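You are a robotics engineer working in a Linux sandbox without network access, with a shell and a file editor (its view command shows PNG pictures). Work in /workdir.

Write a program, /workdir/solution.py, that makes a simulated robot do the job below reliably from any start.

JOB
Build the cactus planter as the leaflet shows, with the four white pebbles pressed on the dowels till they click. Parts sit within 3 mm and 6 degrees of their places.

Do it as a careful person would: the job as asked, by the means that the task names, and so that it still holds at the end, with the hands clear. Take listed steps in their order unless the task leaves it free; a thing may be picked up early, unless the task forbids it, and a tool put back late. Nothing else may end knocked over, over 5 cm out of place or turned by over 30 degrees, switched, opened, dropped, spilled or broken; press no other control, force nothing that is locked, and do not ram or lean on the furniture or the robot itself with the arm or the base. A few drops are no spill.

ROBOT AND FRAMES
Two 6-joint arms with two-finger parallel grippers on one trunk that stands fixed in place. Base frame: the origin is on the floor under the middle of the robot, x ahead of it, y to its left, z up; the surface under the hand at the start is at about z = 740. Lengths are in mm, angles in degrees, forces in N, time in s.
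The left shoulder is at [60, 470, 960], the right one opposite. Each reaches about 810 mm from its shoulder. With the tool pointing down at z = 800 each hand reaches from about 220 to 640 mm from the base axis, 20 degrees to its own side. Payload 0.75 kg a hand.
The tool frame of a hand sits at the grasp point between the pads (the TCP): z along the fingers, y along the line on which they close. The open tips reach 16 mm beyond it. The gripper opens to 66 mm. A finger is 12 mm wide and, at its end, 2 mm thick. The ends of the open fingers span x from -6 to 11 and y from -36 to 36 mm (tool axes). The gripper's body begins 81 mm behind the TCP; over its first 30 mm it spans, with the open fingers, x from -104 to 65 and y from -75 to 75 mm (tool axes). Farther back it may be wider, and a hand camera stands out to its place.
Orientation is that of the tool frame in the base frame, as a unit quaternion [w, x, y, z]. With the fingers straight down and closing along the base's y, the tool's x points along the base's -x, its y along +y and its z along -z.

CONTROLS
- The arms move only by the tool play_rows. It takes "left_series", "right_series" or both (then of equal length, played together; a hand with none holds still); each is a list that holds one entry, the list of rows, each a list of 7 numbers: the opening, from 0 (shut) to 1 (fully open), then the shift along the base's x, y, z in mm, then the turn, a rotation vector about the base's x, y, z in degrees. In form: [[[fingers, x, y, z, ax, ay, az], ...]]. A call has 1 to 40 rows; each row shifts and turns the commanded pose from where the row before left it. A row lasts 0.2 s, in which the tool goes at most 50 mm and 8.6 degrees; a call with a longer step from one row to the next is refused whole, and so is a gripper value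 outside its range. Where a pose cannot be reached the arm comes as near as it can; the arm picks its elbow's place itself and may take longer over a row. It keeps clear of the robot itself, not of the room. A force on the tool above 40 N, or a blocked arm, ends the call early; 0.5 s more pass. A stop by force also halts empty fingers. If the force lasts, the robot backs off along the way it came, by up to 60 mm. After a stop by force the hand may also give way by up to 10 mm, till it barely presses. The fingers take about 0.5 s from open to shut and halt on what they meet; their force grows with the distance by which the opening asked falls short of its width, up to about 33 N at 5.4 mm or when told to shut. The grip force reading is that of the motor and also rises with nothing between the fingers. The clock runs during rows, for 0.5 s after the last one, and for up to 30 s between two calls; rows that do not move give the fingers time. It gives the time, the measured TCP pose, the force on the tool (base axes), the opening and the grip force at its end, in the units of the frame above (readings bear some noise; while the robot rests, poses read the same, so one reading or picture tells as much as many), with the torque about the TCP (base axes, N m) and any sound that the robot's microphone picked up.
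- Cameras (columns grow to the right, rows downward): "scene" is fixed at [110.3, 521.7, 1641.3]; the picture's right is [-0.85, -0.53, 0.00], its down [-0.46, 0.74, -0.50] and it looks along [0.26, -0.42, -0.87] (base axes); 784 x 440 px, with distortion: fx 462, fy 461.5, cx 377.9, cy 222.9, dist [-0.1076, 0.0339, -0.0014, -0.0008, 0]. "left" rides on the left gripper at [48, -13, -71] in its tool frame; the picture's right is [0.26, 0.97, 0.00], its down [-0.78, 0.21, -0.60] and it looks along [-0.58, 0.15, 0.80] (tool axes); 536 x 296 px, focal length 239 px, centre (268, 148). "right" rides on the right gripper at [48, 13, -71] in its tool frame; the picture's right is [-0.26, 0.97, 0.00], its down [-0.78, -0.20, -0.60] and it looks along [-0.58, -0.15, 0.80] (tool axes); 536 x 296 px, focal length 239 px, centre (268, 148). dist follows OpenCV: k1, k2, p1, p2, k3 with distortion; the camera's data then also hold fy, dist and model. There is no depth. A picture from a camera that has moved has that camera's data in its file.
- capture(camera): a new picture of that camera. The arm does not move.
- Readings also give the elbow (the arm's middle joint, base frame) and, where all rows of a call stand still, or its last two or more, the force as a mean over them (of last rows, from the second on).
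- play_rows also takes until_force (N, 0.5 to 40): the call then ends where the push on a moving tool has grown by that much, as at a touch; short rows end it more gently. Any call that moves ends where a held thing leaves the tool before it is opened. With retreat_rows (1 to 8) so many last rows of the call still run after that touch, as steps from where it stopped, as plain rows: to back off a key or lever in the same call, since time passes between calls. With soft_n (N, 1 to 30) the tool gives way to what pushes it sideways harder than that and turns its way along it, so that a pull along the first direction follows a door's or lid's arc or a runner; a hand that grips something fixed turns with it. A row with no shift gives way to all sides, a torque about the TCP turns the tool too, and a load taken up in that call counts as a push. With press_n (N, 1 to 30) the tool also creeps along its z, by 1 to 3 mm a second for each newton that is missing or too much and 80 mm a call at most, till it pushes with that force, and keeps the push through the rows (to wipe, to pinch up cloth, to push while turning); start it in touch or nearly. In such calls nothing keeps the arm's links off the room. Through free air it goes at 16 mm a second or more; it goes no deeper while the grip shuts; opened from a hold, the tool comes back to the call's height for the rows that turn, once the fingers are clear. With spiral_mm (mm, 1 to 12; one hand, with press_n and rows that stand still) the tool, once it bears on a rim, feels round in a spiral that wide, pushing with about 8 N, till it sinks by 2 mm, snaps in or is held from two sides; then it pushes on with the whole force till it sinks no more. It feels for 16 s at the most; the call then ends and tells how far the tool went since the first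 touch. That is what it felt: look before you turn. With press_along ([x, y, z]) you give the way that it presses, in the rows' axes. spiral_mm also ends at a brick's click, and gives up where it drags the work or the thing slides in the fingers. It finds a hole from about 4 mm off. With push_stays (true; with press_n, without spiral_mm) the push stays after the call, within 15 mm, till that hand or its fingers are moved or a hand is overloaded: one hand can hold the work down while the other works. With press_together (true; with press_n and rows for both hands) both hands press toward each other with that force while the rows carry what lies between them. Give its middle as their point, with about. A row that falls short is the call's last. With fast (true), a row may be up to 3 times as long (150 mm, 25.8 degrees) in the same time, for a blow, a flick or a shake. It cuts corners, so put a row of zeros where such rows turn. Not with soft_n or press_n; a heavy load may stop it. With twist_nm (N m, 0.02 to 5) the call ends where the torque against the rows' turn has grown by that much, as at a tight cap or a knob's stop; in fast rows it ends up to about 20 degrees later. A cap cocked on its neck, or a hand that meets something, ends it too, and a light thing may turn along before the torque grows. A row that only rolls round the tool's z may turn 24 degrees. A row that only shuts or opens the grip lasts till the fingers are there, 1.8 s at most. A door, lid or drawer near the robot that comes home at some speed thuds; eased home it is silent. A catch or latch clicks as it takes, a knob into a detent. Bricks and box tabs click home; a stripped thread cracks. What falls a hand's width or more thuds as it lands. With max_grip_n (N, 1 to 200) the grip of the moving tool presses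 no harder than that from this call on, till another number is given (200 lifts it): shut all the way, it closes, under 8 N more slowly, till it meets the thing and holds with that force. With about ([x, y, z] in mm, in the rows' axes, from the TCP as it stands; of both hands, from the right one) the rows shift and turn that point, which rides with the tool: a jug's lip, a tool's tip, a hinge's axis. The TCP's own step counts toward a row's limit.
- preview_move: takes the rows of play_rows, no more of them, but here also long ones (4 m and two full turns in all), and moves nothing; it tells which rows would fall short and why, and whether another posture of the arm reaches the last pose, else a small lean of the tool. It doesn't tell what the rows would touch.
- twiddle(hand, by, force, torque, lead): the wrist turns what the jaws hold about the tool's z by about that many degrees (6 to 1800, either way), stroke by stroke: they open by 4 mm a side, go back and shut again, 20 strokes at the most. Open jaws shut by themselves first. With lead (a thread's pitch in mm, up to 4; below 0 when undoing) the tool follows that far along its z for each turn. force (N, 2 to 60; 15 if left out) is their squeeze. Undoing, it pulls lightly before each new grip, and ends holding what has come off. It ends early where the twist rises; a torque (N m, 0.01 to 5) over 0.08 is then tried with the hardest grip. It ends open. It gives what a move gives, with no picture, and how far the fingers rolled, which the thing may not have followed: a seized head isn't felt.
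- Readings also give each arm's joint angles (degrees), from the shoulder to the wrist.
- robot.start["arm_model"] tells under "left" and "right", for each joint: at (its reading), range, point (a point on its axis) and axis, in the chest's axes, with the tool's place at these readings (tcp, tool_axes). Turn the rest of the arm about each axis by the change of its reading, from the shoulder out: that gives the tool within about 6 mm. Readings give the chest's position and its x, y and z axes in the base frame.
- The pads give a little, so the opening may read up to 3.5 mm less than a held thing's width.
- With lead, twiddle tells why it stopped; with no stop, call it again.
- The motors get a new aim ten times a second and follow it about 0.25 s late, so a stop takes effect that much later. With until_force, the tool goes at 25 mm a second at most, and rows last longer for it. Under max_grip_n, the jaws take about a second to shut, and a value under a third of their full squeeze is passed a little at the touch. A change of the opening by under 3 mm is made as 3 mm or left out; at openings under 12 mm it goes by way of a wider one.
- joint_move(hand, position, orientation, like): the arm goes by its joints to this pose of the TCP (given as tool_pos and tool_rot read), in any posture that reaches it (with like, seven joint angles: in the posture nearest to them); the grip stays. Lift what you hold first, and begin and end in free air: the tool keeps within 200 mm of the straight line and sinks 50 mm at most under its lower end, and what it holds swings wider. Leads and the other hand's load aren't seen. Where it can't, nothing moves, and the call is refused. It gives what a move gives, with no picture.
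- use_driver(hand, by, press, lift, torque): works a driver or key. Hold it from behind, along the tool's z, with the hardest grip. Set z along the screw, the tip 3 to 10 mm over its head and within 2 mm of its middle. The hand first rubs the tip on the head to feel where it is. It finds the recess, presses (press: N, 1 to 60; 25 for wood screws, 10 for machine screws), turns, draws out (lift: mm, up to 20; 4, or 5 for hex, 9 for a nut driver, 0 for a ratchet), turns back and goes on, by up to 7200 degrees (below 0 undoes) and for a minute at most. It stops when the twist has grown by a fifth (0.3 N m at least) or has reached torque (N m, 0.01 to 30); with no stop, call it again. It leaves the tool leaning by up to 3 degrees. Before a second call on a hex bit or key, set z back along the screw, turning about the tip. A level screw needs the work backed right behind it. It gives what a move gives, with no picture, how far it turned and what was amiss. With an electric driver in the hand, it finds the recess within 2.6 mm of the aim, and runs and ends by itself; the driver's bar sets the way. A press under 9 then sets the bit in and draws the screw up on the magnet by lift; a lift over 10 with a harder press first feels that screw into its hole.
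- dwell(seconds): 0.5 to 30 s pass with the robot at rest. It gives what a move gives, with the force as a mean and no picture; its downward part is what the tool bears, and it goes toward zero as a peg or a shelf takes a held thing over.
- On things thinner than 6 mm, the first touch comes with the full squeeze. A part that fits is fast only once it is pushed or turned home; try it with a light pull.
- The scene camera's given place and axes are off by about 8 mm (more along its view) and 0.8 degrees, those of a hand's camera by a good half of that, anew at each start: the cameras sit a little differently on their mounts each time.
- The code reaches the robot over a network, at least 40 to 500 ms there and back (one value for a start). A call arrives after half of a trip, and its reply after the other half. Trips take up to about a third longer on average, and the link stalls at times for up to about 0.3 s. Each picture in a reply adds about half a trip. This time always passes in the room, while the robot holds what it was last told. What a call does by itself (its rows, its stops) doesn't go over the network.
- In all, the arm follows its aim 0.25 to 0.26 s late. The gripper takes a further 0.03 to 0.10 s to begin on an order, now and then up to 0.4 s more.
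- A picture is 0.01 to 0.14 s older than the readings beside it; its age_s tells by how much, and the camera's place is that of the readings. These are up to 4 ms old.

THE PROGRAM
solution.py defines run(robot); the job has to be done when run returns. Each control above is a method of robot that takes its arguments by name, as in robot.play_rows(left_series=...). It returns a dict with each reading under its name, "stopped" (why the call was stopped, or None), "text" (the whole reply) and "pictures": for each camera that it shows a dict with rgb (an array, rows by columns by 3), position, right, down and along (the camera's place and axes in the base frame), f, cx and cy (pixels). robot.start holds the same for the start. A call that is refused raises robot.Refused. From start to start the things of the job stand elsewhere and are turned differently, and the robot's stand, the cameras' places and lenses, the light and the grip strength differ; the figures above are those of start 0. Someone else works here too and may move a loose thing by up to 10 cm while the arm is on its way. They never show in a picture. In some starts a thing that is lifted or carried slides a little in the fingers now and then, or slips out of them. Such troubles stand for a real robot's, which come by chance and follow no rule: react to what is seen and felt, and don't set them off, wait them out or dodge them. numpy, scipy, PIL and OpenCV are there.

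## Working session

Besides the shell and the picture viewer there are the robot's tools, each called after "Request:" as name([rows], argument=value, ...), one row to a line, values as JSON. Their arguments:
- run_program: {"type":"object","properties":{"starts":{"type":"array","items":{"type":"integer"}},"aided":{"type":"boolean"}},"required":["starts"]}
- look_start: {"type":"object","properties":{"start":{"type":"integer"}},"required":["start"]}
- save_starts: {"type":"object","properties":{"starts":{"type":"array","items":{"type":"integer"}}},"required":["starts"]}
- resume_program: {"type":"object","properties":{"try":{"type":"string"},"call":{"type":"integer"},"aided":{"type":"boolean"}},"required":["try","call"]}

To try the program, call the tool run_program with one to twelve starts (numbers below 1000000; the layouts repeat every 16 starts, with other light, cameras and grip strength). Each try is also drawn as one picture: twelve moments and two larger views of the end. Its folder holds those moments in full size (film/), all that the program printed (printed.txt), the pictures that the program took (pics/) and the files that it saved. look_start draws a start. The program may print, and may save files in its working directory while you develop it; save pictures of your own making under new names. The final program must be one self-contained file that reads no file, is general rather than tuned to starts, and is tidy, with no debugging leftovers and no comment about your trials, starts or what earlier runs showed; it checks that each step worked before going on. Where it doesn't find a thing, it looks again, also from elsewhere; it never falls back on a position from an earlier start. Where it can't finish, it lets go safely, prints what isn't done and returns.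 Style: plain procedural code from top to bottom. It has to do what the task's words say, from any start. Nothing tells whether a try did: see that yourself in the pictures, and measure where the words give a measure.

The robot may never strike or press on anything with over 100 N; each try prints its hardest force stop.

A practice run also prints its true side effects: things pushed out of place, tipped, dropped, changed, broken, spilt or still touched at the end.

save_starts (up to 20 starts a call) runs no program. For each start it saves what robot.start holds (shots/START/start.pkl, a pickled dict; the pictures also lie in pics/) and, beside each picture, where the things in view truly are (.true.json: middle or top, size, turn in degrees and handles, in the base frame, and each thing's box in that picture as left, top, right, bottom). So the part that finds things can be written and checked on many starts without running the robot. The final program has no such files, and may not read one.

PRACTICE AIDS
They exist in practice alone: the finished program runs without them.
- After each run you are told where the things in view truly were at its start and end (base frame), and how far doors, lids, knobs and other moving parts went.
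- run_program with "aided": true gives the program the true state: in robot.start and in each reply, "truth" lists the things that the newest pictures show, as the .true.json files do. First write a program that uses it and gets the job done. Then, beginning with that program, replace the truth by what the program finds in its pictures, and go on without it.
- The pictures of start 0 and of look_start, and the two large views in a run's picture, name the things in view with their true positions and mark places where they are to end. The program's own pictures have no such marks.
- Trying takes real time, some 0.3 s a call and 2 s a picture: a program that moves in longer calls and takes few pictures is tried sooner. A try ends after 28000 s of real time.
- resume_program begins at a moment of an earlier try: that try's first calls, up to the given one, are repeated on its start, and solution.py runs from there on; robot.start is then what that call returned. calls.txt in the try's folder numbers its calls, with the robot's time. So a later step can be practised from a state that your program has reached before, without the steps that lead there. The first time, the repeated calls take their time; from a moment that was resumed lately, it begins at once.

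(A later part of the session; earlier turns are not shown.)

```bash
cd /workdir && cat src/p4*.py src/p5*.py
```

```text
# ---------------------------------------------------------------- what is known

ARM_DOUBT = np.r_[np.array([1.0, 0.6, 0.8, 2.4, 1.5, 2.0]) * DEG,  # joint offsets
                  np.full(3, 0.4 * DEG), 4, 4, 4,  # camera mount
                  np.full(3, 0.25 * DEG), 4, 3, 2,  # shoulder
                  1, 1]  # upper arm and forearm
VIEW_DOUBT = np.r_[np.full(3, 0.06 * DEG), np.full(3, 0.25)]
SIZE_DOUBT = 0.3  # how far a whole outline may lie outside or inside the shape
GLARE = 0.12  # pixels by which the bright side of an edge spreads over the dark side


def new_world(robot):
    """The unknowns are both arms' calibration and every thing's pose.

    spread is their covariance, drift how far they have been moved since it was last updated."""
    doubt = np.r_[ARM_DOUBT, ARM_DOUBT, np.ones(6 * 22)]
    world = SimpleNamespace(robot=robot, arms={hand: new_arm(hand) for hand in HANDS}, things=[],
                            spread=np.diag(doubt**2), drift=np.zeros(len(doubt)), clutter=np.full((1, 1), TABLE),
                            base=None, seats=leaflet(), clicks=0, surveys=0, setbacks=0, dice=np.random.default_rng(0))
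    for i, arm in enumerate(world.arms.values()):
        arm.slot = slice(20 * i, 20 * i + 20)
    note(world, robot.start)
    return world


def doubts(across, height, lean, yaw):
    """Standard deviations of a pose, from mm and degrees."""
    return np.array([lean * DEG, lean * DEG, yaw * DEG, across, across, height])


def loosen(world, thing, doubt):
    """Forgets how well the thing's pose was known."""
    world.spread[thing.slot, :] = world.spread[:, thing.slot] = world.drift[thing.slot] = 0
    world.spread[thing.slot, thing.slot] = np.diag(doubt**2)


def add_thing(world, kind, pose, doubt):
    """A thing's pose is given in the frame of its holder: the room, an arm's tool or another thing."""
    first = min(set(range(40, len(world.spread), 6)) - {thing.slot.start for thing in world.things})
    thing = SimpleNamespace(kind=kind, pose=pose, holder=None, slot=slice(first, first + 6))
    world.things.append(thing)
    loosen(world, thing, doubt)
    return thing


def forget(world, thing):
    world.things = [other for other in world.things if other is not thing]


def riders(world, thing):
    return [other for other in world.things if other.holder is thing]


def holder_frame(thing, view=None):
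    if thing.holder is None:
        return np.eye(4)
    if not hasattr(thing.holder, "hand"):
        return pose_of(thing.holder, view)
    if view is not None and view.arm is thing.holder:
        return tool_at(view.arm.true, view.joints)
    return tool_of(thing.holder)


def pose_of(thing, view=None):
    return holder_frame(thing, view) @ thing.pose


# ---------------------------------------------------------------- pictures

def stated_camera(picture):
    return pose_from(np.array([picture[way] for way in ("right", "down", "along")]).T, picture["position"])


def new_view(arm, picture):
    return SimpleNamespace(arm=arm, joints=joints_for(arm.stated, stated_camera(picture) @ inverse(arm.stated.mount)),
                           opening=arm.opening, rgb=np.ascontiguousarray(picture["rgb"], np.uint8),
                           focus=picture["f"], middle=np.array([picture["cx"], picture["cy"]]) - 0.5)


def camera_of(view):
    return tool_at(view.arm.true, view.joints) @ view.arm.true.mount


def pixels_of(view, camera, points):
    """Where points show in the picture; those behind the camera fall far outside it."""
    seen = (points - camera[:3, 3]) @ camera[:3, :3]
    pixels = seen[..., :2] / np.maximum(seen[..., 2:], 1) * view.focus + view.middle
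    return np.where(seen[..., 2:] > 15, pixels, -1e4)


def pixel_rays(view, camera, stride):
    rows, columns = np.mgrid[0:view.rgb.shape[0]:stride, 0:view.rgb.shape[1]:stride]
    pixels = np.c_[columns.ravel(), rows.ravel()] + (stride - 1) / 2
    return np.c_[(pixels - view.middle) / view.focus, np.ones(len(pixels))] @ camera[:3, :3].T, rows.shape


def sample(image, pixels):
    """The image's values at an array of pixels with two leading axes; 0 outside it."""
    pixels = np.clip(pixels, -100, 2000).astype(np.float32)
    return cv2.remap(image, pixels[..., 0], pixels[..., 1], cv2.INTER_LINEAR)


def mask_fingers(view, margin=1.0):
    """view.clear becomes 1 where the fingers leave the picture free."""
    rays, shape = pixel_rays(view, view.arm.true.mount, 4)
    clear = np.ones(len(rays), np.float32)
    for side, pieces in FINGERS.items():
        for piece in pieces:
            hits = hit_distances(piece, shift(y=side * view.opening / 2), view.arm.true.mount[:3, 3], rays, margin)
            clear[np.isfinite(hits)] = 0
    view.clear = cv2.resize(clear.reshape(shape), view.rgb.shape[1::-1])


# hue in degrees, its tolerance, and the least saturation
HUES = {"blue": (152, 32, 0.16), "orange": (-37, 17, 0.36), "red": (2, 17, 0.3), "pink": (29, 13, 0.35),
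        "yellow": (-83, 12, 0.42), "lime": (-107, 12, 0.27), "green": (-127, 13, 0.24), "teal": (-151, 14, 0.22),
        "wood": (-60, 14, 0.31)}


def ramp(values, zero, one):
    return np.clip((values - zero) / (one - zero), 0, 1)


def table_colour(views):
    """The colour that the bare table has in one camera."""
    grid = np.stack(np.meshgrid(np.arange(320, 620, 8), np.arange(-500, 500, 8), [TABLE]), -1)[:, :, 0]
    colours = []
    for view in views:
        pixels = pixels_of(view, camera_of(view), grid)
        colours.append(sample(view.rgb, pixels)[sample(view.clear, pixels) > 0.99])
    colours = np.concatenate(colours).astype(float) + 1
    warmth = colours[:, 0] / colours[:, 2]
    colours = colours[(warmth > 1.08) & (warmth < 1.7) & (colours[:, 1] > 90)]
    if len(colours) < 500:
        raise Trouble("the table is not to be seen")
    unclipped = colours[colours.max(1) < 250]
    return np.median(unclipped if len(unclipped) > 200 else colours, 0)


def paint(view):
    """view.maps tells for each colour how much each pixel looks like it, from 0 to 255."""
    smooth = cv2.GaussianBlur(view.rgb.astype(np.float32), (0, 0), 0.7)
    red, green, blue = cv2.split(np.log(smooth / view.arm.table_colour.astype(np.float32) + 0.04))
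    across, upward = red - green + 0.09, blue - green - 0.17
    hue, saturation = np.degrees(np.arctan2(upward, across)), np.hypot(across, upward)
    light = np.maximum(red, np.maximum(green, blue - 0.17))
    maps = {name: ramp(abs((hue - middle + 180) % 360 - 180), 1.3 * width, 0.7 * width)
            * ramp(saturation, 0.8 * least, 1.2 * least) for name, (middle, width, least) in HUES.items()}
    maps["blue"] *= ramp(light, -1.1, -0.7)
    maps["dark"] = np.maximum(ramp(light, -0.45, -0.75) * (1 - maps["orange"]), maps["red"])
    maps["white"] = ramp(saturation, 0.18, 0.09) * ramp(light, -0.6, -0.3)
    table = ramp(np.hypot(red - green, blue - green), 0.12, 0.06) * ramp(light, -0.8, -0.5)
    maps["pebble"] = 0.4 * maps["white"] + 0.6 * ramp(blue, -0.4, 0.6)
    maps["bare"] = np.maximum(table, ramp(smooth[..., 1], 235, 248))
    grain = cv2.GaussianBlur(abs(green - cv2.medianBlur(green, 5)), (0, 0), 4)
    maps["gravel"] = ramp(grain, 0.006, 0.018) * ramp(cv2.GaussianBlur(saturation, (0, 0), 3), 0.3, 0.22) \
        * ramp(cv2.GaussianBlur(light, (0, 0), 3), -0.7, -0.4)
    maps["planter"] = np.maximum(maps["orange"], np.maximum(maps["dark"], maps["gravel"]))
    view.maps = {name: (values * 255).astype(np.uint8) for name, values in maps.items()}


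# ---------------------------------------------------------------- fitting outlines

def hidden(world, view, eye, points):
    """Which points lie behind a known thing."""
    out = np.zeros(len(points), bool)
    for thing in world.things:
        pose = pose_of(thing, view)
        for piece in SHAPES[thing.kind]:
            out |= hit_distances(piece, pose, eye, points - eye, -0.3) < 0.995
    return out


def outline(world, view, things):
    """Visible points on the outlines of the things, with the outward direction in the picture."""
    camera = camera_of(view)
    eye = camera[:3, 3]
    parts = []
    for number, thing in enumerate(things):
        pose = pose_of(thing, view)
        local_eye = apply(inverse(pose), eye)
        for piece in SHAPES[thing.kind]:
            facing = np.einsum("nij,nj->ni", piece.faces, local_eye - piece.points) > 0
            rim = facing[:, 0] != facing[:, 1]
            points, ways = piece.points[rim], piece.ways[rim]
            outward = np.cross(ways, points - local_eye)
            outward *= (np.sign(((points - piece.centre) * outward).sum(1)) / length(outward))[:, None]
            points = points + piece.rounding * (outward - piece.faces[rim].sum(1))
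            parts.append((np.full(len(points), number), np.full(len(points), COLOURS.index(piece.colour)), points,
                          apply(pose, points), ways @ pose[:3, :3].T, outward @ pose[:3, :3].T))
    owner, colour, local, points, ways, outward = map(np.concatenate, zip(*parts))
    pixels = pixels_of(view, camera, points)
    keep = sample(view.clear, pixels[None])[0] > 0.5
    keep[keep] = ~hidden(world, view, eye, points[keep])
    normals = (outward @ camera[:3, :3])[:, :2]
    span = np.minimum(length(pixels_of(view, camera, points + ways) - pixels), 20)
    scale = view.focus / length(points - eye)
    return SimpleNamespace(owner=owner[keep], colour=colour[keep], local=local[keep], pixels=pixels[keep],
                           normals=normals[keep] / length(normals[keep])[:, None], span=span[keep], scale=scale[keep])


def find_edges(world, view, things, reach):
    """Looks up to reach pixels to both sides of each outline point for the true edge.

    Far searches go by where the piece's colour ends, near ones by the sharpest change there."""
    edges = outline(world, view, things)
    rows = np.arange(len(edges.owner))
    edges.off, edges.trust = np.zeros(len(rows)), np.zeros(len(rows))
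    if not len(rows):
        return edges
    stride, width = max(0.5, reach / 12), 5
    steps = int(reach / stride) + width + 1
    offsets = np.arange(-steps, steps + 1) * stride
    inner = slice(width, -width)
    lines = edges.pixels[:, None] + edges.normals[:, None] * offsets[:, None]
    beside = edges.normals[:, None, ::-1] * [1, -1]
    colours = sum(sample(view.rgb, lines + beside * k).astype(np.float32) for k in (-1, 0, 1)) / 3
    change = (np.roll(colours, -1, 1) - np.roll(colours, 1, 1))[:, inner]
    contrast = length(change)
    ends = np.zeros(contrast.shape, np.float32)
    for index in np.unique(edges.colour):
        name, own = COLOURS[index], edges.colour == index
        if name == "hole":
            contrast[own] = np.maximum(change[own].sum(2), 0) / np.sqrt(3)
        if name in view.maps:
            step = np.r_[np.ones(width), 0, -np.ones(width)][None] / width / 255
            ends[own] = cv2.filter2D(sample(view.maps[name], lines[own]), cv2.CV_32F, step)[:, inner]
        else:
            ends[own] = np.minimum(contrast[own] / 40, 1)
    clear = cv2.erode(sample(view.clear, lines), np.ones((1, 7)))[:, inner] > 0.6
    signal = ends if reach > 4 else contrast
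    peaks = (signal >= np.roll(signal, 1, 1)) & (signal >= np.roll(signal, -1, 1)) & clear
    peaks[:, [0, -1]] = False
    strength = peaks * (ends if reach > 4 else contrast * np.clip(ends + 0.2, 0, 1))
    best = np.clip((strength * np.exp(-0.5 * (offsets[inner] / reach) ** 2)).argmax(1), 1, signal.shape[1] - 2)
    low, peak, high = (signal[rows, best + k] for k in (-1, 0, 1))
    edges.off = offsets[inner][best] + stride * np.clip((high - low) / (4 * peak - 2 * low - 2 * high + 1e-3), -1, 1)
    edges.off += GLARE * np.sign(change[rows, best].sum(1))
    edges.trust = ramp(strength[rows, best], *((0.2, 0.6) if reach > 4 else (1.5, 7)))
    edges.span *= clear[:, clear.shape[1] // 2]
    return edges


def influence(world, view, thing, origin):
    """How each unknown, and last the view's own error, moves the thing against the camera."""
    arm = view.arm
    out = np.zeros((6, len(world.spread) + 6))
    out[:, -6:] = twists(camera_of(view), origin)
    own = out[:, arm.slot]
    own[:, 6:12] = -out[:, -6:]
    while True:
        frame = holder_frame(thing, view).copy()
        frame[:3, 3] = pose_of(thing, view)[:3, 3]
        out[:, thing.slot] = twists(frame, origin)
        if thing.holder is None or hasattr(thing.holder, "hand"):
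            break
        thing = thing.holder
    if thing.holder is arm:
        out[:, -6:] = 0
        return out
    links = arm_links(arm.true, view.joints)
    own[:, :6] = -joint_twists(arm.true, view.joints, origin)
    own[:, 12:18] = -twists(arm.true.shoulder, origin)
    own[3:, 18:] = -np.c_[links[1][:3, 2], links[2][:3, 0]]
    return out


def misfits(view, camera, pose, edges, rows):
    """How far outline points lie outside their edges, and how that grows as the thing moves."""
    points = apply(pose, edges.local[rows])
    seen = (points - camera[:3, 3]) @ camera[:3, :3]
    normals = edges.normals[rows]
    slopes = seen[:, :2] / seen[:, 2:]
    errors = ((slopes * view.focus + view.middle - edges.pixels[rows]) * normals).sum(1) - edges.off[rows]
    pull = (np.c_[normals, -(normals * slopes).sum(1)] * view.focus / seen[:, 2:]) @ camera[:3, :3].T
    return errors, np.c_[np.cross(points - pose[:3, 3], pull), pull]


def solve_out(matrix, vector, doubt):
    """Normal equations without their last unknowns, which have this doubt."""
    n = len(matrix) - len(doubt)
    gain = np.linalg.solve(matrix[n:, n:] + np.diag(doubt**-2.0), matrix[n:, :n]).T
    return matrix[:n, :n] - gain @ matrix[n:, :n], vector[:n] - gain @ vector[n:]


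def view_equations(world, view, things, edges, blur):
    camera = camera_of(view)
    size = len(world.spread) + 6
    matrix, vector = np.zeros((size, size)), np.zeros(size)
    for number, thing in enumerate(things):
        rows = (edges.owner == number) & (edges.trust > 0)
        if rows.sum() < 4:
            continue
        pose = pose_of(thing, view)
        errors, slopes = misfits(view, camera, pose, edges, rows)
        weights = edges.trust[rows] * np.minimum(edges.span[rows] / 3, 1) / (1 + (errors / (1.6 * blur)) ** 2) ** 2 / blur**2
        holes = edges.colour[rows] == COLOURS.index("hole")
        slopes = np.c_[slopes, slopes, edges.scale[rows] * holes, edges.scale[rows] * ~holes]
        shape_doubt = np.r_[np.full(3, 0.1 / length(CORNERS[thing.kind]).max()), np.full(3, 0.1), SIZE_DOUBT, SIZE_DOUBT]
        small, side = solve_out(slopes.T @ (slopes * weights[:, None]), slopes.T @ (weights * errors), shape_doubt)
        moves = influence(world, view, thing, pose[:3, 3])
        matrix += moves.T @ small @ moves
        vector += moves.T @ side
    return solve_out(matrix, vector, VIEW_DOUBT)


def take_step(world, step):
    world.drift += step
    for arm in world.arms.values():
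        build, change = arm.true, step[arm.slot]
        build.offsets = build.offsets + change[:6]
< truncated lines 314-377 >
...to look for it
TOPS = {"base": ("orange", 196, 106, [756]), "bed": ("gravel", 140, 50, [796]),
        "long slat": ("dark", 190, 22, [756]), "short slat": ("red", 100, 22, [756]),
        "pebble": ("pebble", 20, 20, [757]), "round cactus": ("lime", 24, 24, [760, 776]),
        "tall cactus": ("green", 19, 19, [755, 785]), "flat cactus": ("teal", 19, 19, [753, 780])}


def grid_of(region, z):
    xs, ys = np.meshgrid(np.arange(region[0], region[1], CELL), np.arange(region[2], region[3], CELL), indexing="ij")
    return np.dstack([xs, ys, np.full(xs.shape, z)]).astype(np.float32)


def covered(view, things):
    """A mask of the pixels that these things fill."""
    camera = camera_of(view)
    mask = np.zeros(view.rgb.shape[:2], np.uint8)
    for thing in things:
        pose = pose_of(thing, view)
        for piece in SHAPES[thing.kind]:
            pixels = pixels_of(view, camera, apply(pose, piece.corners))
            if pixels.min() > -1e4:
                cv2.fillConvexPoly(mask, cv2.convexHull(pixels.round().astype(np.int32)), 1)
    return cv2.dilate(mask, np.ones((5, 5))) > 0


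def from_above(views, images, grid):
    """The images' weighted sum at the points of a level grid, and the sum of the weights."""
    out = np.zeros(grid.shape[:2] + (2,), np.float32)
    for view, image in zip(views, images):
        camera = camera_of(view).astype(np.float32)
        pixels = pixels_of(view, camera, grid)
        squared = (grid[..., 0] - camera[0, 3]) ** 2 + (grid[..., 1] - camera[1, 3]) ** 2
        height = max(camera[2, 3] - grid[0, 0, 2], 1)
        weight = sample(view.clear, pixels) * (height**2 / (squared + height**2)) ** 3 * min(300 / height, 1.2) ** 2
        out[..., 0] += sample(image, pixels) * weight / 255
        out[..., 1] += weight
    return out


def box_contrast(above, size_x, size_y, yaw):
    """How much more of the colour lies in a turned box around each cell than just outside it."""
    half = int(np.hypot(size_x, size_y) / 2 / CELL) + 5
    xs, ys = np.mgrid[-half:half + 1, -half:half + 1] * CELL
    along = abs(xs * np.cos(yaw) + ys * np.sin(yaw)) - size_x / 2
    across = abs(ys * np.cos(yaw) - xs * np.sin(yaw)) - size_y / 2
    means = []
    for zone in (np.maximum(along, across) < 0, (along < 0) & (abs(across - 6) < 4.5), (across < 0) & (abs(along - 6) < 4.5)):
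        means.append(cv2.filter2D(above, -1, (zone / zone.sum()).astype(np.float32), borderType=cv2.BORDER_CONSTANT))
    inside, sides, ends = (mean[..., 0] / (mean[..., 1] + 0.02) for mean in means)
    return (inside - (sides + ends) / 2) * ramp(means[0][..., 1], 0.1, 0.5)


def candidates(world, views, kind, region, count):
    """The likeliest places of a thing of this kind: point and yaw."""
    colour, size_x, size_y, heights = TOPS[kind]
    parts = [thing for thing in world.things if thing.kind in KIT and thing.kind != "base"]
    if kind == "base" and world.seats[0].thing:
        colour, heights, parts = "planter", [760, 790], []
    images = [view.maps[colour] * ~covered(view, parts) if kind != "pebble" else view.maps[colour] for view in views]
    yaws = [0.0] if size_x < 30 else np.arange(0, 180, 5 if size_x > 3 * size_y else 7.5) * DEG
    trials, scores = [], []
    for z in heights:
        grid = grid_of(region, z)
        above = from_above(views, images, grid)
        seen = ramp(above[..., 1], 0.02, 0.2)
        above = np.dstack([above[..., 0] / (above[..., 1] + 1e-3) * seen, seen])
        trials += [(z, yaw) for yaw in yaws]
        scores += [box_contrast(above, size_x, size_y, yaw) for yaw in yaws]
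    score, which = np.max(scores, 0), np.argmax(scores, 0)
    score[(height_at(world.clutter, grid) > TABLE) | (grid[..., 0] < NEAREST)] = 0
    found = []
    while len(found) < count and score.max() > 0.04:
        cell = np.unravel_index(score.argmax(), score.shape)
        z, yaw = trials[which[cell]]
        found.append((np.array([*grid[cell][:2], z], float), yaw))
        near = apply(inverse(flat_pose(*found[-1][0], yaw)), grid)
        score[(abs(near[..., 0]) < size_x / 2 + 12) & (abs(near[..., 1]) < size_y / 2 + 9)] = 0
    return found


def height_at(heights, points):
    """Looks points up in a map of the whole table."""
    rows = np.clip(((points[..., 0] - WHOLE_TABLE[0]) / CELL + 0.5).astype(int), 0, heights.shape[0] - 1)
    columns = np.clip(((points[..., 1] - WHOLE_TABLE[2]) / CELL + 0.5).astype(int), 0, heights.shape[1] - 1)
    return heights[rows, columns]


def ground_under(world, points):
    """The height of the table, board, base plate or seated slat or bed under each point."""
    points = np.atleast_2d(points)
    ground = np.full(len(points), TABLE)
    for thing in world.things:
        if thing.kind in (*BOARDS, "base") or thing.kind not in STONES and thing.holder is world.base:
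            pose, corners = pose_of(thing), SHAPES[thing.kind][0].corners
            over = (abs(apply(inverse(pose), points)[:, :2]) < corners.max(0)[:2]).all(1)
            ground[over] = np.maximum(ground[over], pose[2, 3] + corners[:, 2].max())
    return ground


def set_down(world, kind, pose):
    """The pose raised or lowered until the thing rests on the ground under its middle, or a slat on that under both holes."""
    if kind in BOARDS or kind == "base":
        return shift(z=TABLE + (PLATE / 2 if kind == "base" else 4) - pose[2, 3]) @ pose
    ground = ground_under(world, pose[:3, 3])[0]
    if kind.endswith("slat"):
        ground = max(ground, ground_under(world, apply(pose, [piece.centre for piece in SHAPES[kind][1:]])).min())
    return shift(z=ground - apply(pose, CORNERS[kind])[:, 2].min()) @ pose


def ways_to_lie(kind, yaw):
    """Groups of turns in which such a thing comes to rest, the usual first, each with its doubt."""
    level, loose = doubts(6, 0.3, 0.2, 20), doubts(6, 4, 12, 20)
    around = np.arange(0, 360, 45) * DEG
    if kind.endswith("slat"):
        return [[(turn(2, yaw), doubts(6, 5, 8, 6))],
                [(turn(2, yaw) @ turn(0, roll * DEG), doubts(6, 5, 12, 6)) for roll in (-35, 35, 90)]]
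    if kind == "pebble":
        return [[(turn(2, angle), level) for angle in around[:4]],
                [(turn(2, angle) @ turn(0, np.pi / 2), doubts(6, 0.7, 8, 20)) for angle in around[:4]]]
    if kind in CACTI:
        tilts = (75, 115) if kind == "round cactus" else (90,)
        return [[(turn(2, angle), doubts(6, 0.5, 1, 20)) for angle in around[:4]],
                [(turn(2, angle) @ turn(0, tilt * DEG), loose) for angle in around for tilt in tilts]]
    return [[(turn(2, yaw), level)]]


def lookalikes(kind):
    """Moves of a thing that leave much of its outline where it was."""
    if kind in STONES:
        return turn(2, np.arange(0, 360, 45) * DEG)
    return [shift(x, y) for x in (0, -7, 7, -14, 14) for y in (0, -7, 7)] if kind == "bed" else []


def best_fit(world, views, things, trials, slack):
    """Tries poses of the first thing, each with its doubt and perhaps slack mm off; gives back the best one fitted."""
    saved, fits = snapshot(world), []
    for things[0].pose, doubt in trials:
        loosen(world, things[0], doubt)
        adjust(world, views, things, reaches_for(views, things[0], slack), learn=False)
        seen, share = support(world, views, things)
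        share, merit = (share, seen * (share - 0.4)) if seen > 40 else (0.0, -np.inf)
        fits.append(SimpleNamespace(pose=things[0].pose, doubt=doubt, share=share, merit=merit))
        restore(world, saved)
    return max(fits, key=lambda fit: fit.merit)


def reaches_for(views, thing, slack):
    """How far, in pixels, to search round by round for the edges of a thing that may be slack mm off."""
    scale = max([view.focus / length(camera_of(view)[:3, 3] - pose_of(thing, view)[:3, 3]) for view in views], default=1)
    return [reach for reach in slack * scale * 0.62 ** np.arange(5) if reach > 4] + [3.9, 3, 2]


def nearest_views(views, point, count):
    """The views that show the point largest and from above."""
    def merit(view):
        camera = camera_of(view)
        ring = point + circle(8) * 15
        return sample(view.clear, pixels_of(view, camera, ring)[None]).mean() / length(camera[:3, 3] - point)
    ranked = sorted(views, key=merit, reverse=True)
    return [view for view in ranked[:count] if merit(view) > 0]


def hollowness(views, pose):
    """Above 0 if the views show a dark hole in the foot of a pebble posed so, below 0 if they show none."""
    rings = apply(pose, [circle(12) * radius - UP * PEBBLE / 2 for radius in (1.2, 2.4, 6.5, 7.5)])
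    total = 0.0
    for view in views:
        camera = camera_of(view)
        ray, pixels = rings.mean((0, 1)) - camera[:3, 3], pixels_of(view, camera, rings)
        facing, light = ray @ pose[:3, 2] / length(ray), sample(view.rgb, pixels).sum(2)
        if facing > 0.15 and sample(view.clear, pixels).min() > 0.5:
            total += (1 - light[:2].mean() / max(np.median(light[2:]), 1) - 0.35 * facing) * facing / length(ray)
    return total


def recognise(world, views, thing, point, yaw):
    """Tries the ways in which the thing may lie at the point, gives it the best one and returns its support."""
    views, whole, fits = nearest_views(views, point, 6), [thing] + riders(world, thing), []
    for group in ways_to_lie(thing.kind, yaw):
        trials = [(set_down(world, thing.kind, shift(*point) @ rotation), doubt) for rotation, doubt in group]
        best = best_fit(world, views, whole, trials, 7)
        if len(lookalikes(thing.kind)) and best.share > (0.3 if thing.kind in STONES else 0.1):
            best = best_fit(world, views, whole, [(best.pose @ move, best.doubt) for move in lookalikes(thing.kind)], 3)
        fits.append(best)
        if best.share > 0.8 and thing.kind != "pebble":
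            break
    best = max(fits, key=lambda fit: fit.merit)
    say("   fits", [fit.share for fit in fits], [fit.merit for fit in fits]) #dev
    thing.pose = best.pose
    if thing.kind == "pebble":
        thing.pose = max(thing.pose, thing.pose @ turn(1, np.pi), key=lambda pose: hollowness(views, pose))
    loosen(world, thing, best.doubt)
    say("  recognise", thing.kind, best.share, thing.pose[:3, 3], lean_of(thing.pose) / DEG) #dev
    return best.share


def overlaps(world, thing):
    """Whether the thing would lie within another one."""
    points = apply(thing.pose, np.r_[np.zeros((1, 3)), SHAPES[thing.kind][0].corners * 0.3])
    for other in world.things:
        planes = SHAPES[other.kind][0].planes
        depth = (apply(inverse(pose_of(other)), points) @ planes[:, :3].T + planes[:, 3]).max(1)
        if other is not thing and (depth < -1).mean() > 0.4:
            return True
    return False


def missing(world, kind):
    return KIT[kind] - sum(thing.kind == kind for thing in world.things)


def discover(world, views, kind, region=WHOLE_TABLE):
    """Adds the things of this kind that the views show and that are not yet known."""
    if not missing(world, kind):
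        return
    for point, yaw in candidates(world, views, kind, region, KIT[kind] + 4):
        thing = add_thing(world, kind, shift(*point), doubts(6, 4, 12, 20))
        if recognise(world, views, thing, point, yaw) < FOUND or overlaps(world, thing) or thing.pose[0, 3] < NEAREST:
            forget(world, thing)
        if not missing(world, kind):
            break


def map_clutter(world, views):
    """The heights of whatever is on the table but not of the kit, as far as no view shows bare table through it."""
    images = [np.where(covered(view, world.things), 255, view.maps["bare"]).astype(np.uint8) for view in views]
    filled = grid_of(WHOLE_TABLE, 0)[..., 0] > 340
    heights = np.full(filled.shape, TABLE, np.float32)
    for z in np.arange(TABLE + 10, TABLE + 200, 25):
        above = from_above(views, images, grid_of(WHOLE_TABLE, z))
        filled &= above[..., 0] <= 0.3 * above[..., 1]
        filled = cv2.morphologyEx(filled.astype(np.uint8), cv2.MORPH_OPEN, np.ones((11, 11))) > 0
        heights[filled] = z + 20
    world.clutter = cv2.dilate(heights, np.ones((5, 5)))


def blue_patches(views):
    """The middles of the two largest blue patches, the left one first, with yaws of at most 45 degrees."""
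    grid = grid_of(WHOLE_TABLE, TABLE + 8)
    above = from_above(views, [view.maps["blue"] for view in views], grid)
    blue = above[..., 0] / (above[..., 1] + 0.02)
    filled = cv2.morphologyEx(blue, cv2.MORPH_CLOSE, np.ones((15, 15))) > 0.5
    labels = cv2.connectedComponents(cv2.morphologyEx(filled.astype(np.uint8), cv2.MORPH_OPEN, np.ones((21, 21))))[1]
    found = []
    for _ in BOARDS:
        mean = cv2.blur(blue, (75, 75), borderType=cv2.BORDER_CONSTANT) * (labels > 0)
        cell = np.unravel_index(mean.argmax(), mean.shape)
        if mean[cell] < 0.25:
            raise Trouble("the two boards are not to be seen")
        patch = (labels == labels[cell]) & (length(grid - grid[cell]) < 195)
        middle, _, angle = cv2.minAreaRect(np.ascontiguousarray(grid[patch][:, :2]))
        found.append((np.array([*middle, TABLE]), ((angle + 45) % 90 - 45) * DEG))
        blue[patch] = labels[patch] = 0
    return sorted(found, key=lambda patch: -patch[0][1])


def calibrate(world, views):
    """Finds both arms' true geometry from the boards and the base, which are large enough to find without it."""
    for view in views:
        mask_fingers(view, 5)
    for arm in world.arms.values():
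        arm.table_colour = table_colour([view for view in views if view.arm is arm])
    for view in views:
        paint(view)
    orange = candidates(world, views, "base", WHOLE_TABLE, 1)
    if not orange:
        raise Trouble("the base is not to be seen")
    places = blue_patches(views) + orange
    blank, trials = snapshot(world), []
    for quarters in ((1, 1, 2), (0, 1, 2), (1, 0, 2), (0, 0, 2)):
        restore(world, blank)
        for kind, (point, yaw), quarter in zip((*BOARDS, "base"), places, quarters):
            pose = set_down(world, kind, flat_pose(*point, yaw - quarter * np.pi / 2))
            add_thing(world, kind, pose, doubts(20, 0.05, 0.02, 10))
        adjust(world, views, world.things, [50, 40, 30, 24, 18, 14, 10, 7, 5, 3], learn=False)
        trials.append((min(support(world, views, [thing])[1] for thing in world.things), snapshot(world)))
        if trials[-1][0] > 0.7:
            break
    share, best = max(trials, key=lambda trial: trial[0])
    say("calibrated", [trial[0] for trial in trials]) #dev
    if share < FOUND:
        restore(world, blank)
        raise Trouble("the boards and the base are not clearly seen")
    restore(world, best)
    for view in views:
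        mask_fingers(view)
    board = world.things[1]
    ways, shares = (board.pose, board.pose @ turn(2, np.pi)), []
    for board.pose in ways:
        shares.append(support(world, views, [board])[1])
    board.pose = ways[np.argmax(shares)]
    adjust(world, views, world.things, [3, 2])
    world.base = world.things[2]
```

```bash
cd /workdir && cat src/p6*.py
```

```text
# ---------------------------------------------------------------- room for the hand

def box_points(xs, ys, zs):
    """Points on the front and the sides of a box in the tool frame."""
    front = [[x, y, zs[0]] for x in np.linspace(*xs) for y in np.linspace(*ys)]
    return np.array(front + [[x, y, z] for x, y, _ in front for z in zs[1:] if x in xs[:2] or y in ys[:2]])


BODY_POINTS = np.vstack([box_points((-104, 65, 9), (-75, 75, 8), (-81, -111)),
                         box_points((30, 70, 3), (-36, 36, 4), (-66,)),
                         box_points((-55, 55, 3), (-55, 55, 3), (-150, -200, -240))])
FINGER_POINTS = np.vstack([piece.points[::2] for piece in FINGERS[1]] + [FINGERS[1][0].corners])


def finger_points(opening):
    one = FINGER_POINTS + [0, opening / 2, 0]
    return np.vstack([one, one * [1, -1, 1]])


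def height_map(world, without=()):
    """The height of the table and of all that lies on it."""
    grid = grid_of(WHOLE_TABLE, TABLE).astype(float)
    heights = np.broadcast_to(world.clutter, grid.shape[:2]).astype(np.float32)
    for thing in world.things:
        if any(thing is other for other in without):
            continue
        pose = pose_of(thing)
        near = length(grid[..., :2] - pose[:2, 3]) < length(CORNERS[thing.kind]).max() + CELL
        eye = pose[:3, 3] + 1e5 * UP
        for piece in SHAPES[thing.kind]:
            tops = eye[2] + hit_distances(piece, pose, eye, grid[near] - eye, 0.01) * (TABLE - eye[2])
            heights[near] = np.maximum(heights[near], tops)
    return heights


def widened(heights, cells):
    return cv2.dilate(heights, cv2.getStructuringElement(cv2.MORPH_ELLIPSE, (2 * cells + 1,) * 2))


def headroom(heights, tools, points):
    """For each tool pose, the least height of these tool points over the map."""
    places = points @ np.swapaxes(tools[:, :3, :3], 1, 2) + tools[:, None, :3, 3]
    return (places[..., 2] - height_at(heights, places)).min(1)


def crowding(maps, tools, width):
    """A cost for how close the hand comes to the surroundings while it holds or frees a thing this wide."""
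    around, everything = maps
    fingers = np.vstack([finger_points(width), finger_points(min(width + 2 * SPARE, FULL_OPENING))])
    body = headroom(widened(everything, 3), tools, BODY_POINTS)
    cost = np.where(body > 3, 2 * ramp(body, 18, 3), np.inf)
    for cells, penalty in ((3, 0.7), (2, 1.5), (1, 4), (0, np.inf)):
        cost[headroom(widened(around, cells), tools, fingers) < 1] += penalty
    return cost


def trunk_gap(tools):
    """How far the wrist is from where the arm would meet the robot's trunk."""
    return tools[..., 0, 3] - WRIST_TO_TCP * tools[..., 0, 2] - 206


def strain(arm, tools):
    """A cost for how near to its limits the arm comes at these tool poses; infinite where it cannot go."""
    joints = joints_for(arm.true, tools)
    margins = np.minimum(joints - JOINT_LOW, JOINT_HIGH - joints)
    crammed = length(tools[..., :2, 3] - 100 * tools[..., :2, 2] - arm.true.shoulder[:2, 3])
    lowest = tools[..., 2, 3] + (tools[..., 2, :3] @ box_points((-104, 65, 2), (-75, 75, 2), (-81,)).T).min(-1)
    cost = ramp(margins, np.array([30, 7, 48, 110, 25, 30]) * DEG, 0) ** 2 @ [1.5, 1.5, 4, 1.5, 1.5, 1.5]
    cost += 3 * ramp(crammed, 240, 160) + 2 * ramp(trunk_gap(tools), 30, 0)
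    return np.where((margins.min(-1) > 0) & (crammed > 160) & (lowest > TABLE) & (trunk_gap(tools) > 0), cost, np.inf)


def strains(arm, holds, poses):
    """The strain with each of the holds on a thing at each of the poses."""
    batches = np.array_split(holds, len(holds) * len(poses) // 20000 + 1)
    return np.vstack([strain(arm, poses @ batch[:, None]) for batch in batches])


# ---------------------------------------------------------------- grasps

SPARE = 8.0
TILTS = np.arange(-56, 57, 7) * DEG
SKEWS = np.array([0, -18, 18, -34, 34]) * DEG
MOST_ROLL = 12 * DEG
RELAY_ONLY = 20.0  # a way that costs this much is not good enough to fit a part


def pinches(thing, awkward):
    """Where the thing may be pinched: point and closing line in its own frame, width, depth of the tips, cost."""
    kind, up = thing.kind, pose_of(thing)[2, :3]
    if kind.endswith("slat"):
        spots = (0, -22, 22, -44, 44) if kind == "long slat" else (0, -15, 15)
        spots = np.array([0, -0.7, 0.7]) * CORNERS[kind][:, 0].max() if awkward else spots
        return [((x, 0, 0), (0, 1, 0), 22, 3.5 + 8 * max(abs(up[1]) - 0.1, 0), abs(x) / 18) for x in spots]
    if kind == "bed":
        return [((x, 0, BED[2] / 2 - 4), (0, 1, 0), BED[1], 6.5, abs(x) / 10) for x in (0, -15, 15)]
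    if kind == "base":
        return [((x, y, 30), way, 8, 15, 0) for x, y in thing.handles for way in circle(24)[:12]]
    if abs(up[2]) < 0.93:
        ways = [np.cross(up, UP) / length(up[:2])] + [UP] * (kind == "pebble")
    else:
        ways = circle(4)[1:2] if kind == "flat cactus" else circle(24)[:12]
    spans = [np.sort(SHAPES[kind][0].corners @ way)[[0, -1]] for way in ways]
    depth, slant = (10, 0.7) if kind in CACTI else (7.5, 0)
    return [(way * span.mean(), way, np.ptp(span), depth, slant * abs(way[0]) ** 1.5) for way, span in zip(ways, spans)]


def grasps(world, thing, maps, awkward=False):
    """Poses of the tool that pinches the thing; holds are the same in the frame of the thing once it is gripped.

    Awkward grasps reach farther: they close askew, and leave it to the fingers to turn the thing."""
    pose = pose_of(thing)
    ground = widened(maps[0], 1)
    parts = []
    for (point, way, width, depth, cost), skew in product(pinches(thing, awkward), SKEWS if awkward else [0]):
        centre, closing = apply(pose, point), pose[:3, :3] @ way
        across = shift(*centre) @ turn(2, np.arctan2(closing[1], closing[0]) - np.pi / 2)
        roll = np.arcsin(closing[2])
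        rolled = across @ turn(2, skew) @ turn(0, np.clip(roll, -MOST_ROLL, MOST_ROLL) * (abs(roll) > 9 * DEG))
        gripped = rolled @ turn(0, -roll) @ inverse(across) @ pose
        tools = np.concatenate([rolled @ turn(2, flip) @ turn(1, TILTS) for flip in (0, np.pi)])
        tools = tools @ TOOL_DOWN @ shift(-PAD_X, 0, -2)
        span = (width + 22 * abs(np.sin(skew))) / np.cos(skew)
        fingers = finger_points(min(span + 2 * SPARE, FULL_OPENING))
        tips = (fingers @ tools[:, 2, :3].T).min(0) + tools[:, 2, 3]
        rise = np.maximum(np.maximum(centre[2] - depth - tips, 2.5 - headroom(ground, tools, fingers)), 0)
        tools[:, 2, 3] += rise
        shallow = ramp(centre[2] - tips - rise, min(depth, 7), 0.3 * depth)
        tilts = np.tile(TILTS, 2) + 25 * DEG * (thing.kind in CACTI)
        costs = cost + 3 * shallow + (tilts / (30 * DEG)) ** 2 + RELAY_ONLY * awkward + (skew / (22 * DEG)) ** 2
        parts.append((tools, inverse(gripped) @ tools, np.tile(point, (len(tools), 1)), np.full(len(tools), width),
                      np.full(len(tools), span), np.where(shallow < 1, costs, np.inf)))
    tools, holds, points, widths, spans, costs = map(np.concatenate, zip(*parts))
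    costs += np.random.default_rng(world.surveys).uniform(0, min(0.5 * world.setbacks, 3), len(costs))  # not the same way again
    return SimpleNamespace(tools=tools, holds=holds, points=points, widths=widths, spans=spans,
                           costs=costs + crowding(maps, tools, spans.max()))


def best_ending(arm, around, holds, costs, width, goals, goal_costs):
    """The least cost of bringing a thing, held in one of these ways, to a goal; with that hold's and goal's number."""
    totals = costs[:, None] + goal_costs + strains(arm, holds, goals)
    best = (np.inf, 0, 0)
    for some in np.array_split(np.argsort(totals.ravel()), totals.size // 150 + 1)[:300]:
        i, j = np.divmod(some, len(goals))
        if totals[i[0], j[0]] >= best[0]:
            break
        full = totals[i, j] + crowding((around, around), goals[j] @ holds[i], width)
        best = min(best, (full.min(), i[full.argmin()], j[full.argmin()]))
    return best


def best_way(world, thing, goals, goal_costs, awkward=False):
    """The cheapest way to take the thing and bring it to one of the goal poses; its cost may be infinite."""
    maps = height_map(world, [thing]), height_map(world)
    options = grasps(world, thing, maps, awkward)
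    way, reached = SimpleNamespace(thing=thing, cost=np.inf), False
    for arm in world.arms.values():
        detour = length(joints_for(arm.true, options.tools) - arm.joints)
        costs = options.costs + strain(arm, options.tools) + 0.1 * detour
        usable = np.flatnonzero(np.isfinite(costs))
        if len(usable):
            reached = True
            cost, i, j = best_ending(arm, maps[0], options.holds[usable], costs[usable], options.widths.max(), goals, goal_costs)
            if cost < way.cost:
                i = usable[i]
                way = SimpleNamespace(thing=thing, cost=cost, arm=arm, tool=options.tools[i], hold=options.holds[i],
                                      point=options.points[i], width=options.widths[i], span=options.spans[i], goal=goals[j])
    if reached or awkward or not thing.kind.endswith(("slat", "flat cactus")):
        return way
    return best_way(world, thing, goals, goal_costs, awkward=True)


# ---------------------------------------------------------------- where the parts belong

def seat(stage, kind, x, y, z, yaw=0.0):
    """thing is the part that sits here; it is done once it has clicked or been seen to sit right."""
    return SimpleNamespace(stage=stage, kind=kind, pose=flat_pose(x, y, z + PLATE / 2, yaw), thing=None, done=False, tries=0)


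def leaflet():
    """The seats of all parts in the frame of the base, whose x points to the robot's right."""
    x, y = DOWELS[0]
    seats = [seat(0, "long slat", 0, side * y, 0.5 * SLAT) for side in (-1, 1)]
    seats += [seat(1, "short slat", side * x, 0, 1.5 * SLAT, np.pi / 2) for side in (-1, 1)]
    seats += [seat(2, "long slat", 0, side * y, 2.5 * SLAT) for side in (-1, 1)]
    seats += [seat(3, "pebble", *dowel, 3 * SLAT + PEBBLE / 2 + 1) for dowel in DOWELS]
    seats += [seat(4, "bed", 0, 0, BED[2] / 2)]
    for place, kind in enumerate(("round cactus", "tall cactus", "flat cactus")):
        seats.append(seat(5, kind, (place - 1) * HOLE_PITCH, 0, BED[2] + 1 - SHAPES[kind][0].corners[:, 2].min()))
    return seats


def likenesses(kind):
    """The turns after which a thing looks the same, or nearly so at a cost."""
    if kind.endswith("slat"):
        return np.array([turn(2, yaw) @ turn(0, roll) for yaw in (0, np.pi) for roll in (0, np.pi)]), np.zeros(4)
    if kind in ("bed", "base", "flat cactus"):
        return turn(2, [0, np.pi]), np.zeros(2)
    yaws = np.arange(24) * 15 * DEG
    return turn(2, yaws), (kind != "pebble") * 3.0 * (abs(np.sin(yaws)) > 0.01)


def goals_at(kind, poses):
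    turns, costs = likenesses(kind)
    return np.concatenate([pose @ turns for pose in poses]), np.tile(costs, len(poses))


# ---------------------------------------------------------------- where to build and where to put things aside

FRONT_EDGE = 300.0
RUB_RADIUS = 97.0  # how far from its middle the base rubs on the table
GRIP_LEVER = 27.0  # the twist that a gripped dowel bears, divided by the force that slides the base


def tilt_needed(arm, points, ways=None):
    """A cost for how far the tool must tilt, along these level ways or else outward, to reach the points."""
    out = points[..., :2] - arm.true.shoulder[:2, 3]
    ways = out / length(out)[..., None] if ways is None else ways[..., :2]
    ways = ways * np.sign((ways * out).sum(-1))[..., None]
    cost = np.full(out.shape[:-1], 12.0)
    for tilt in np.arange(48, -1, -6):
        spare = 590 - tilt**2 / 100 - length(out - WRIST_TO_TCP * np.sin(tilt * DEG) * ways)
        cost = np.where(spare > 0, np.minimum(cost, (tilt / 28) ** 2 + ramp(spare, 40, 0)), cost)
    return cost


def site_costs(world, sites):
    """For each pose of the base, how hard it is to bring all loose parts there."""
    total = np.zeros(len(sites))
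    for thing in loose_parts(world):
        seats = [seat for seat in world.seats if seat.kind == thing.kind]
        poses = np.array([sites @ seat.pose for seat in seats])
        ways = None if thing.kind == "pebble" else poses[..., :3, 0]
        costs = []
        for arm in world.arms.values():
            place = tilt_needed(arm, poses[..., :3, 3], ways)
            pick = tilt_needed(arm, thing.pose[:3, 3], thing.pose[:3, 0] if thing.kind.endswith("slat") else None)
            costs.append(place + (6 if thing.kind.endswith("slat") else 3) * (pick > 5))
        total += np.min(costs, 0).mean(0)
    return total


def loose_parts(world):
    return [thing for thing in world.things if thing.holder is None and thing.kind in KIT and thing.kind != "base"]


def spins_to(start, ends):
    return (np.arctan2(ends[:, 1, 0], ends[:, 0, 0]) - yaw_of(start) + np.pi) % (2 * np.pi) - np.pi


def handles(start, ends):
    """By which dowels the base can be slid to each end without pivoting in the grip: ends by dowels."""
    spins, moves = spins_to(start, ends), ends[:, :2, 3] - start[:2, 3]
    speeds = np.hypot(length(moves), RUB_RADIUS * spins) + 1e-6
    out = np.ones((len(ends), len(DOWELS)), bool)
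    for share in (0.25, 0.75):
        xs, ys = np.moveaxis(turn(2, yaw_of(start) + share * spins)[:, :2, :2] @ DOWELS.T, 1, 0)
        levers = (RUB_RADIUS**2 * spins[:, None] - xs * moves[:, 1:] + ys * moves[:, :1]) / speeds[:, None]
        out &= abs(levers) < GRIP_LEVER
    return out


def swept(start, ends, points, margin):
    """Which points the base comes within margin of on its straight way to each end: ends by points."""
    out = np.zeros((len(ends), len(points)), bool)
    for share in np.linspace(0.1, 1, 10):
        yaws = (yaw_of(start) + share * spins_to(start, ends))[:, None]
        away = points[None, :, :2] - (start[:2, 3] + share * (ends[:, :2, 3] - start[:2, 3]))[:, None]
        along = abs(away[..., 0] * np.cos(yaws) + away[..., 1] * np.sin(yaws)) - 98
        across = abs(away[..., 1] * np.cos(yaws) - away[..., 0] * np.sin(yaws)) - 53
        out |= np.hypot(np.maximum(along, 0), np.maximum(across, 0)) < margin * min(1, 0.2 + 1.6 * share)
    return out


def in_the_way(world, thing, sites):
    pose = pose_of(thing)
    points = apply(pose, SHAPES[thing.kind][0].points[::4 if thing.kind in BOARDS else 8])
    points = points[length(points[:, :2] - world.base.pose[:2, 3]) < 400]
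    return swept(world.base.pose, sites, points, 8 if thing.kind in BOARDS else 18).any(1)


def ranked_sites(world):
    """Poses to which the base might be dragged, the best first, with their costs."""
    start = world.base.pose
    sites = np.array([start] + [flat_pose(x, y, start[2, 3], yaw_of(start) + spin * DEG) for x in range(350, 540, 15)
                                for y in range(-150, 151, 15) for spin in range(-60, 61, 10)])
    sites = sites[handles(start, sites).any(1)]
    moved, turned = length(sites[:, :2, 3] - start[:2, 3]), length(sites[:, :2, 0] - start[:2, 0])
    costs = site_costs(world, sites) + 1.5 * (moved > 0) + moved / 150 + 2 * turned
    corners = CORNERS["base"] @ np.swapaxes(sites[:, :3, :3], 1, 2) + sites[:, None, :3, 3]
    costs[1:][((corners[1:, :, 0] < FRONT_EDGE) | (height_at(world.clutter, corners[1:]) > TABLE)).any(1)] = np.inf
    for thing in world.things:
        if thing is not world.base and thing.holder is None:
            rows = np.flatnonzero(costs[1:] < costs[0]) + 1
            toll = np.inf if thing.kind in (*BOARDS, "bed") else 5 if thing.kind in CACTI else 2
            costs[rows[in_the_way(world, thing, sites[rows])]] += toll
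    order = np.argsort(costs)
    order = order[costs[order] <= costs[0]]
    return sites[order], costs[order]


def proper(thing):
    """Whether a loose part lies the way up in which it is to be fitted."""
    return pose_of(thing)[2, 2] > 0.85 or thing.kind.endswith("slat") and abs(pose_of(thing)[2, 2]) > 0.7


def ways_to_rest(thing):
    """Turns in which the thing may be let go of, so that it settles as needed, with their costs."""
    now = pose_from(pose_of(thing)[:3, :3], np.zeros(3))
    if thing.kind == "pebble":
        leans, costs = ((0, 15, 27, 90), (0, 1, 3, 12)) if now[2, 2] > -0.7 else ((90, 112), (0, 2))
        return turn(1, np.array(leans) * DEG - lean_of(now)) @ turn(2, -np.arctan2(now[1, 2], now[0, 2])) @ now, np.array(costs)
    if thing.kind in CACTI:
        return np.array([now, turn(0, np.pi / 2), np.eye(4)]), np.array([4 * proper(thing), 2, 3])
    return np.array([np.eye(4), turn(0, 35 * DEG)]), np.array([0, 4])


def free_places(world, thing, site, rest):
    """Random poses, with costs, in which the thing lies turned so on free, level ground, clear of the base's way to the site."""
    poses = turn(2, world.dice.uniform(0, 2 * np.pi, 2000)) @ rest
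    poses[:, :2, 3] = world.dice.uniform((FRONT_EDGE, -450), (620, 450), (len(poses), 2))
    heights = height_map(world, [thing])
    ground = height_at(heights, poses[:, :3, 3])
    poses[:, 2, 3] = ground - (CORNERS[thing.kind] @ rest[2, :3]).min()
    points = np.vstack([piece.points for piece in SHAPES[thing.kind]])
    points = points[::len(points) // 50] @ np.swapaxes(poses[:, :3, :3], 1, 2) + poses[:, None, :3, 3]
    free = (ground < TABLE + 10) & (points[..., 0].min(1) > FRONT_EDGE)
    free &= (height_at(widened(heights, 4), points).max(1) < ground + 2) & (height_at(heights, points).min(1) > ground - 2)
    free[free] = ~swept(world.base.pose, site[None], points[free].reshape(-1, 3), 28).reshape(-1, points.shape[1]).any(1)
    if not free.any():
        raise Trouble(f"there is no room to put the {thing.kind} down")
    costs = 1.5 * (height_at(widened(heights, 9), points).max(1) > ground + 2)
    costs += length(poses[:, :3, 3] - pose_of(thing)[:3, 3]) / 300
    costs += 2 * (1 + poses[:, 0, 2]) * (abs(rest[2, 2]) < 0.6)  # it is best stood up if its foot points away
    return poses[free], costs[free]


def onward_costs(world, thing, site, seats, poses):
    """The cost of taking the part to one of the seats from each of these poses, which differ in place and yaw alone."""
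    saved = snapshot(world)
    others = loose_parts(world) if site is not world.base.pose else []
    world.base.pose, thing.pose, thing.holder = site, poses[0], None
    ground = np.full((1, 1), apply(poses[0], CORNERS[thing.kind])[:, 2].min())
    options, heights = grasps(world, thing, (ground, ground)), height_map(world, [thing, *others])
    restore(world, saved)
    goals, goal_costs = goals_at(thing.kind, [site @ seat.pose for seat in seats])
    out = 30 + length(poses[:, :3, 3] - site[:3, 3]) / 30
    for arm in world.arms.values():
        totals = goal_costs + strains(arm, options.holds, goals)
        costs = options.costs + totals.min(1) + crowding((heights, heights), goals[totals.argmin(1)] @ options.holds, options.widths.max())
        usable = np.isfinite(costs)
        if usable.any():
            out = np.minimum(out, (costs[usable, None] + strains(arm, options.holds[usable], poses)).min(0))
    return out


def stopovers(world, thing, site, seats):
    """Goals at which the part can be put down so that it can go on to one of the seats, with the base at the site; with costs.

    A slat that is due may also change hands on the planter, between the two seats of its layer."""
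    goals, costs = [], []
    for rest, rest_cost in zip(*ways_to_rest(thing)):
        poses, place_costs = free_places(world, thing, site, rest)
        if site is world.base.pose and thing.kind.endswith("slat") and rest_cost == 0:
            across = seats[0].pose[:2, 3]
            middles = [site @ shift(*across * (share * (1 - 22 / length(across)) - 1)) @ seats[0].pose for share in np.linspace(-1, 1, 9)]
            poses, place_costs = np.concatenate([poses, middles]), np.r_[place_costs, np.ones(len(middles))]
        onward = onward_costs(world, thing, site, seats, poses if thing.kind in CACTI else poses @ inverse(rest))
        for likeness in [np.eye(4)] if thing.kind in STONES else likenesses(thing.kind)[0]:
            goals.append(poses @ likeness)
            costs.append(rest_cost + place_costs + onward)
    return np.concatenate(goals), np.concatenate(costs)
```

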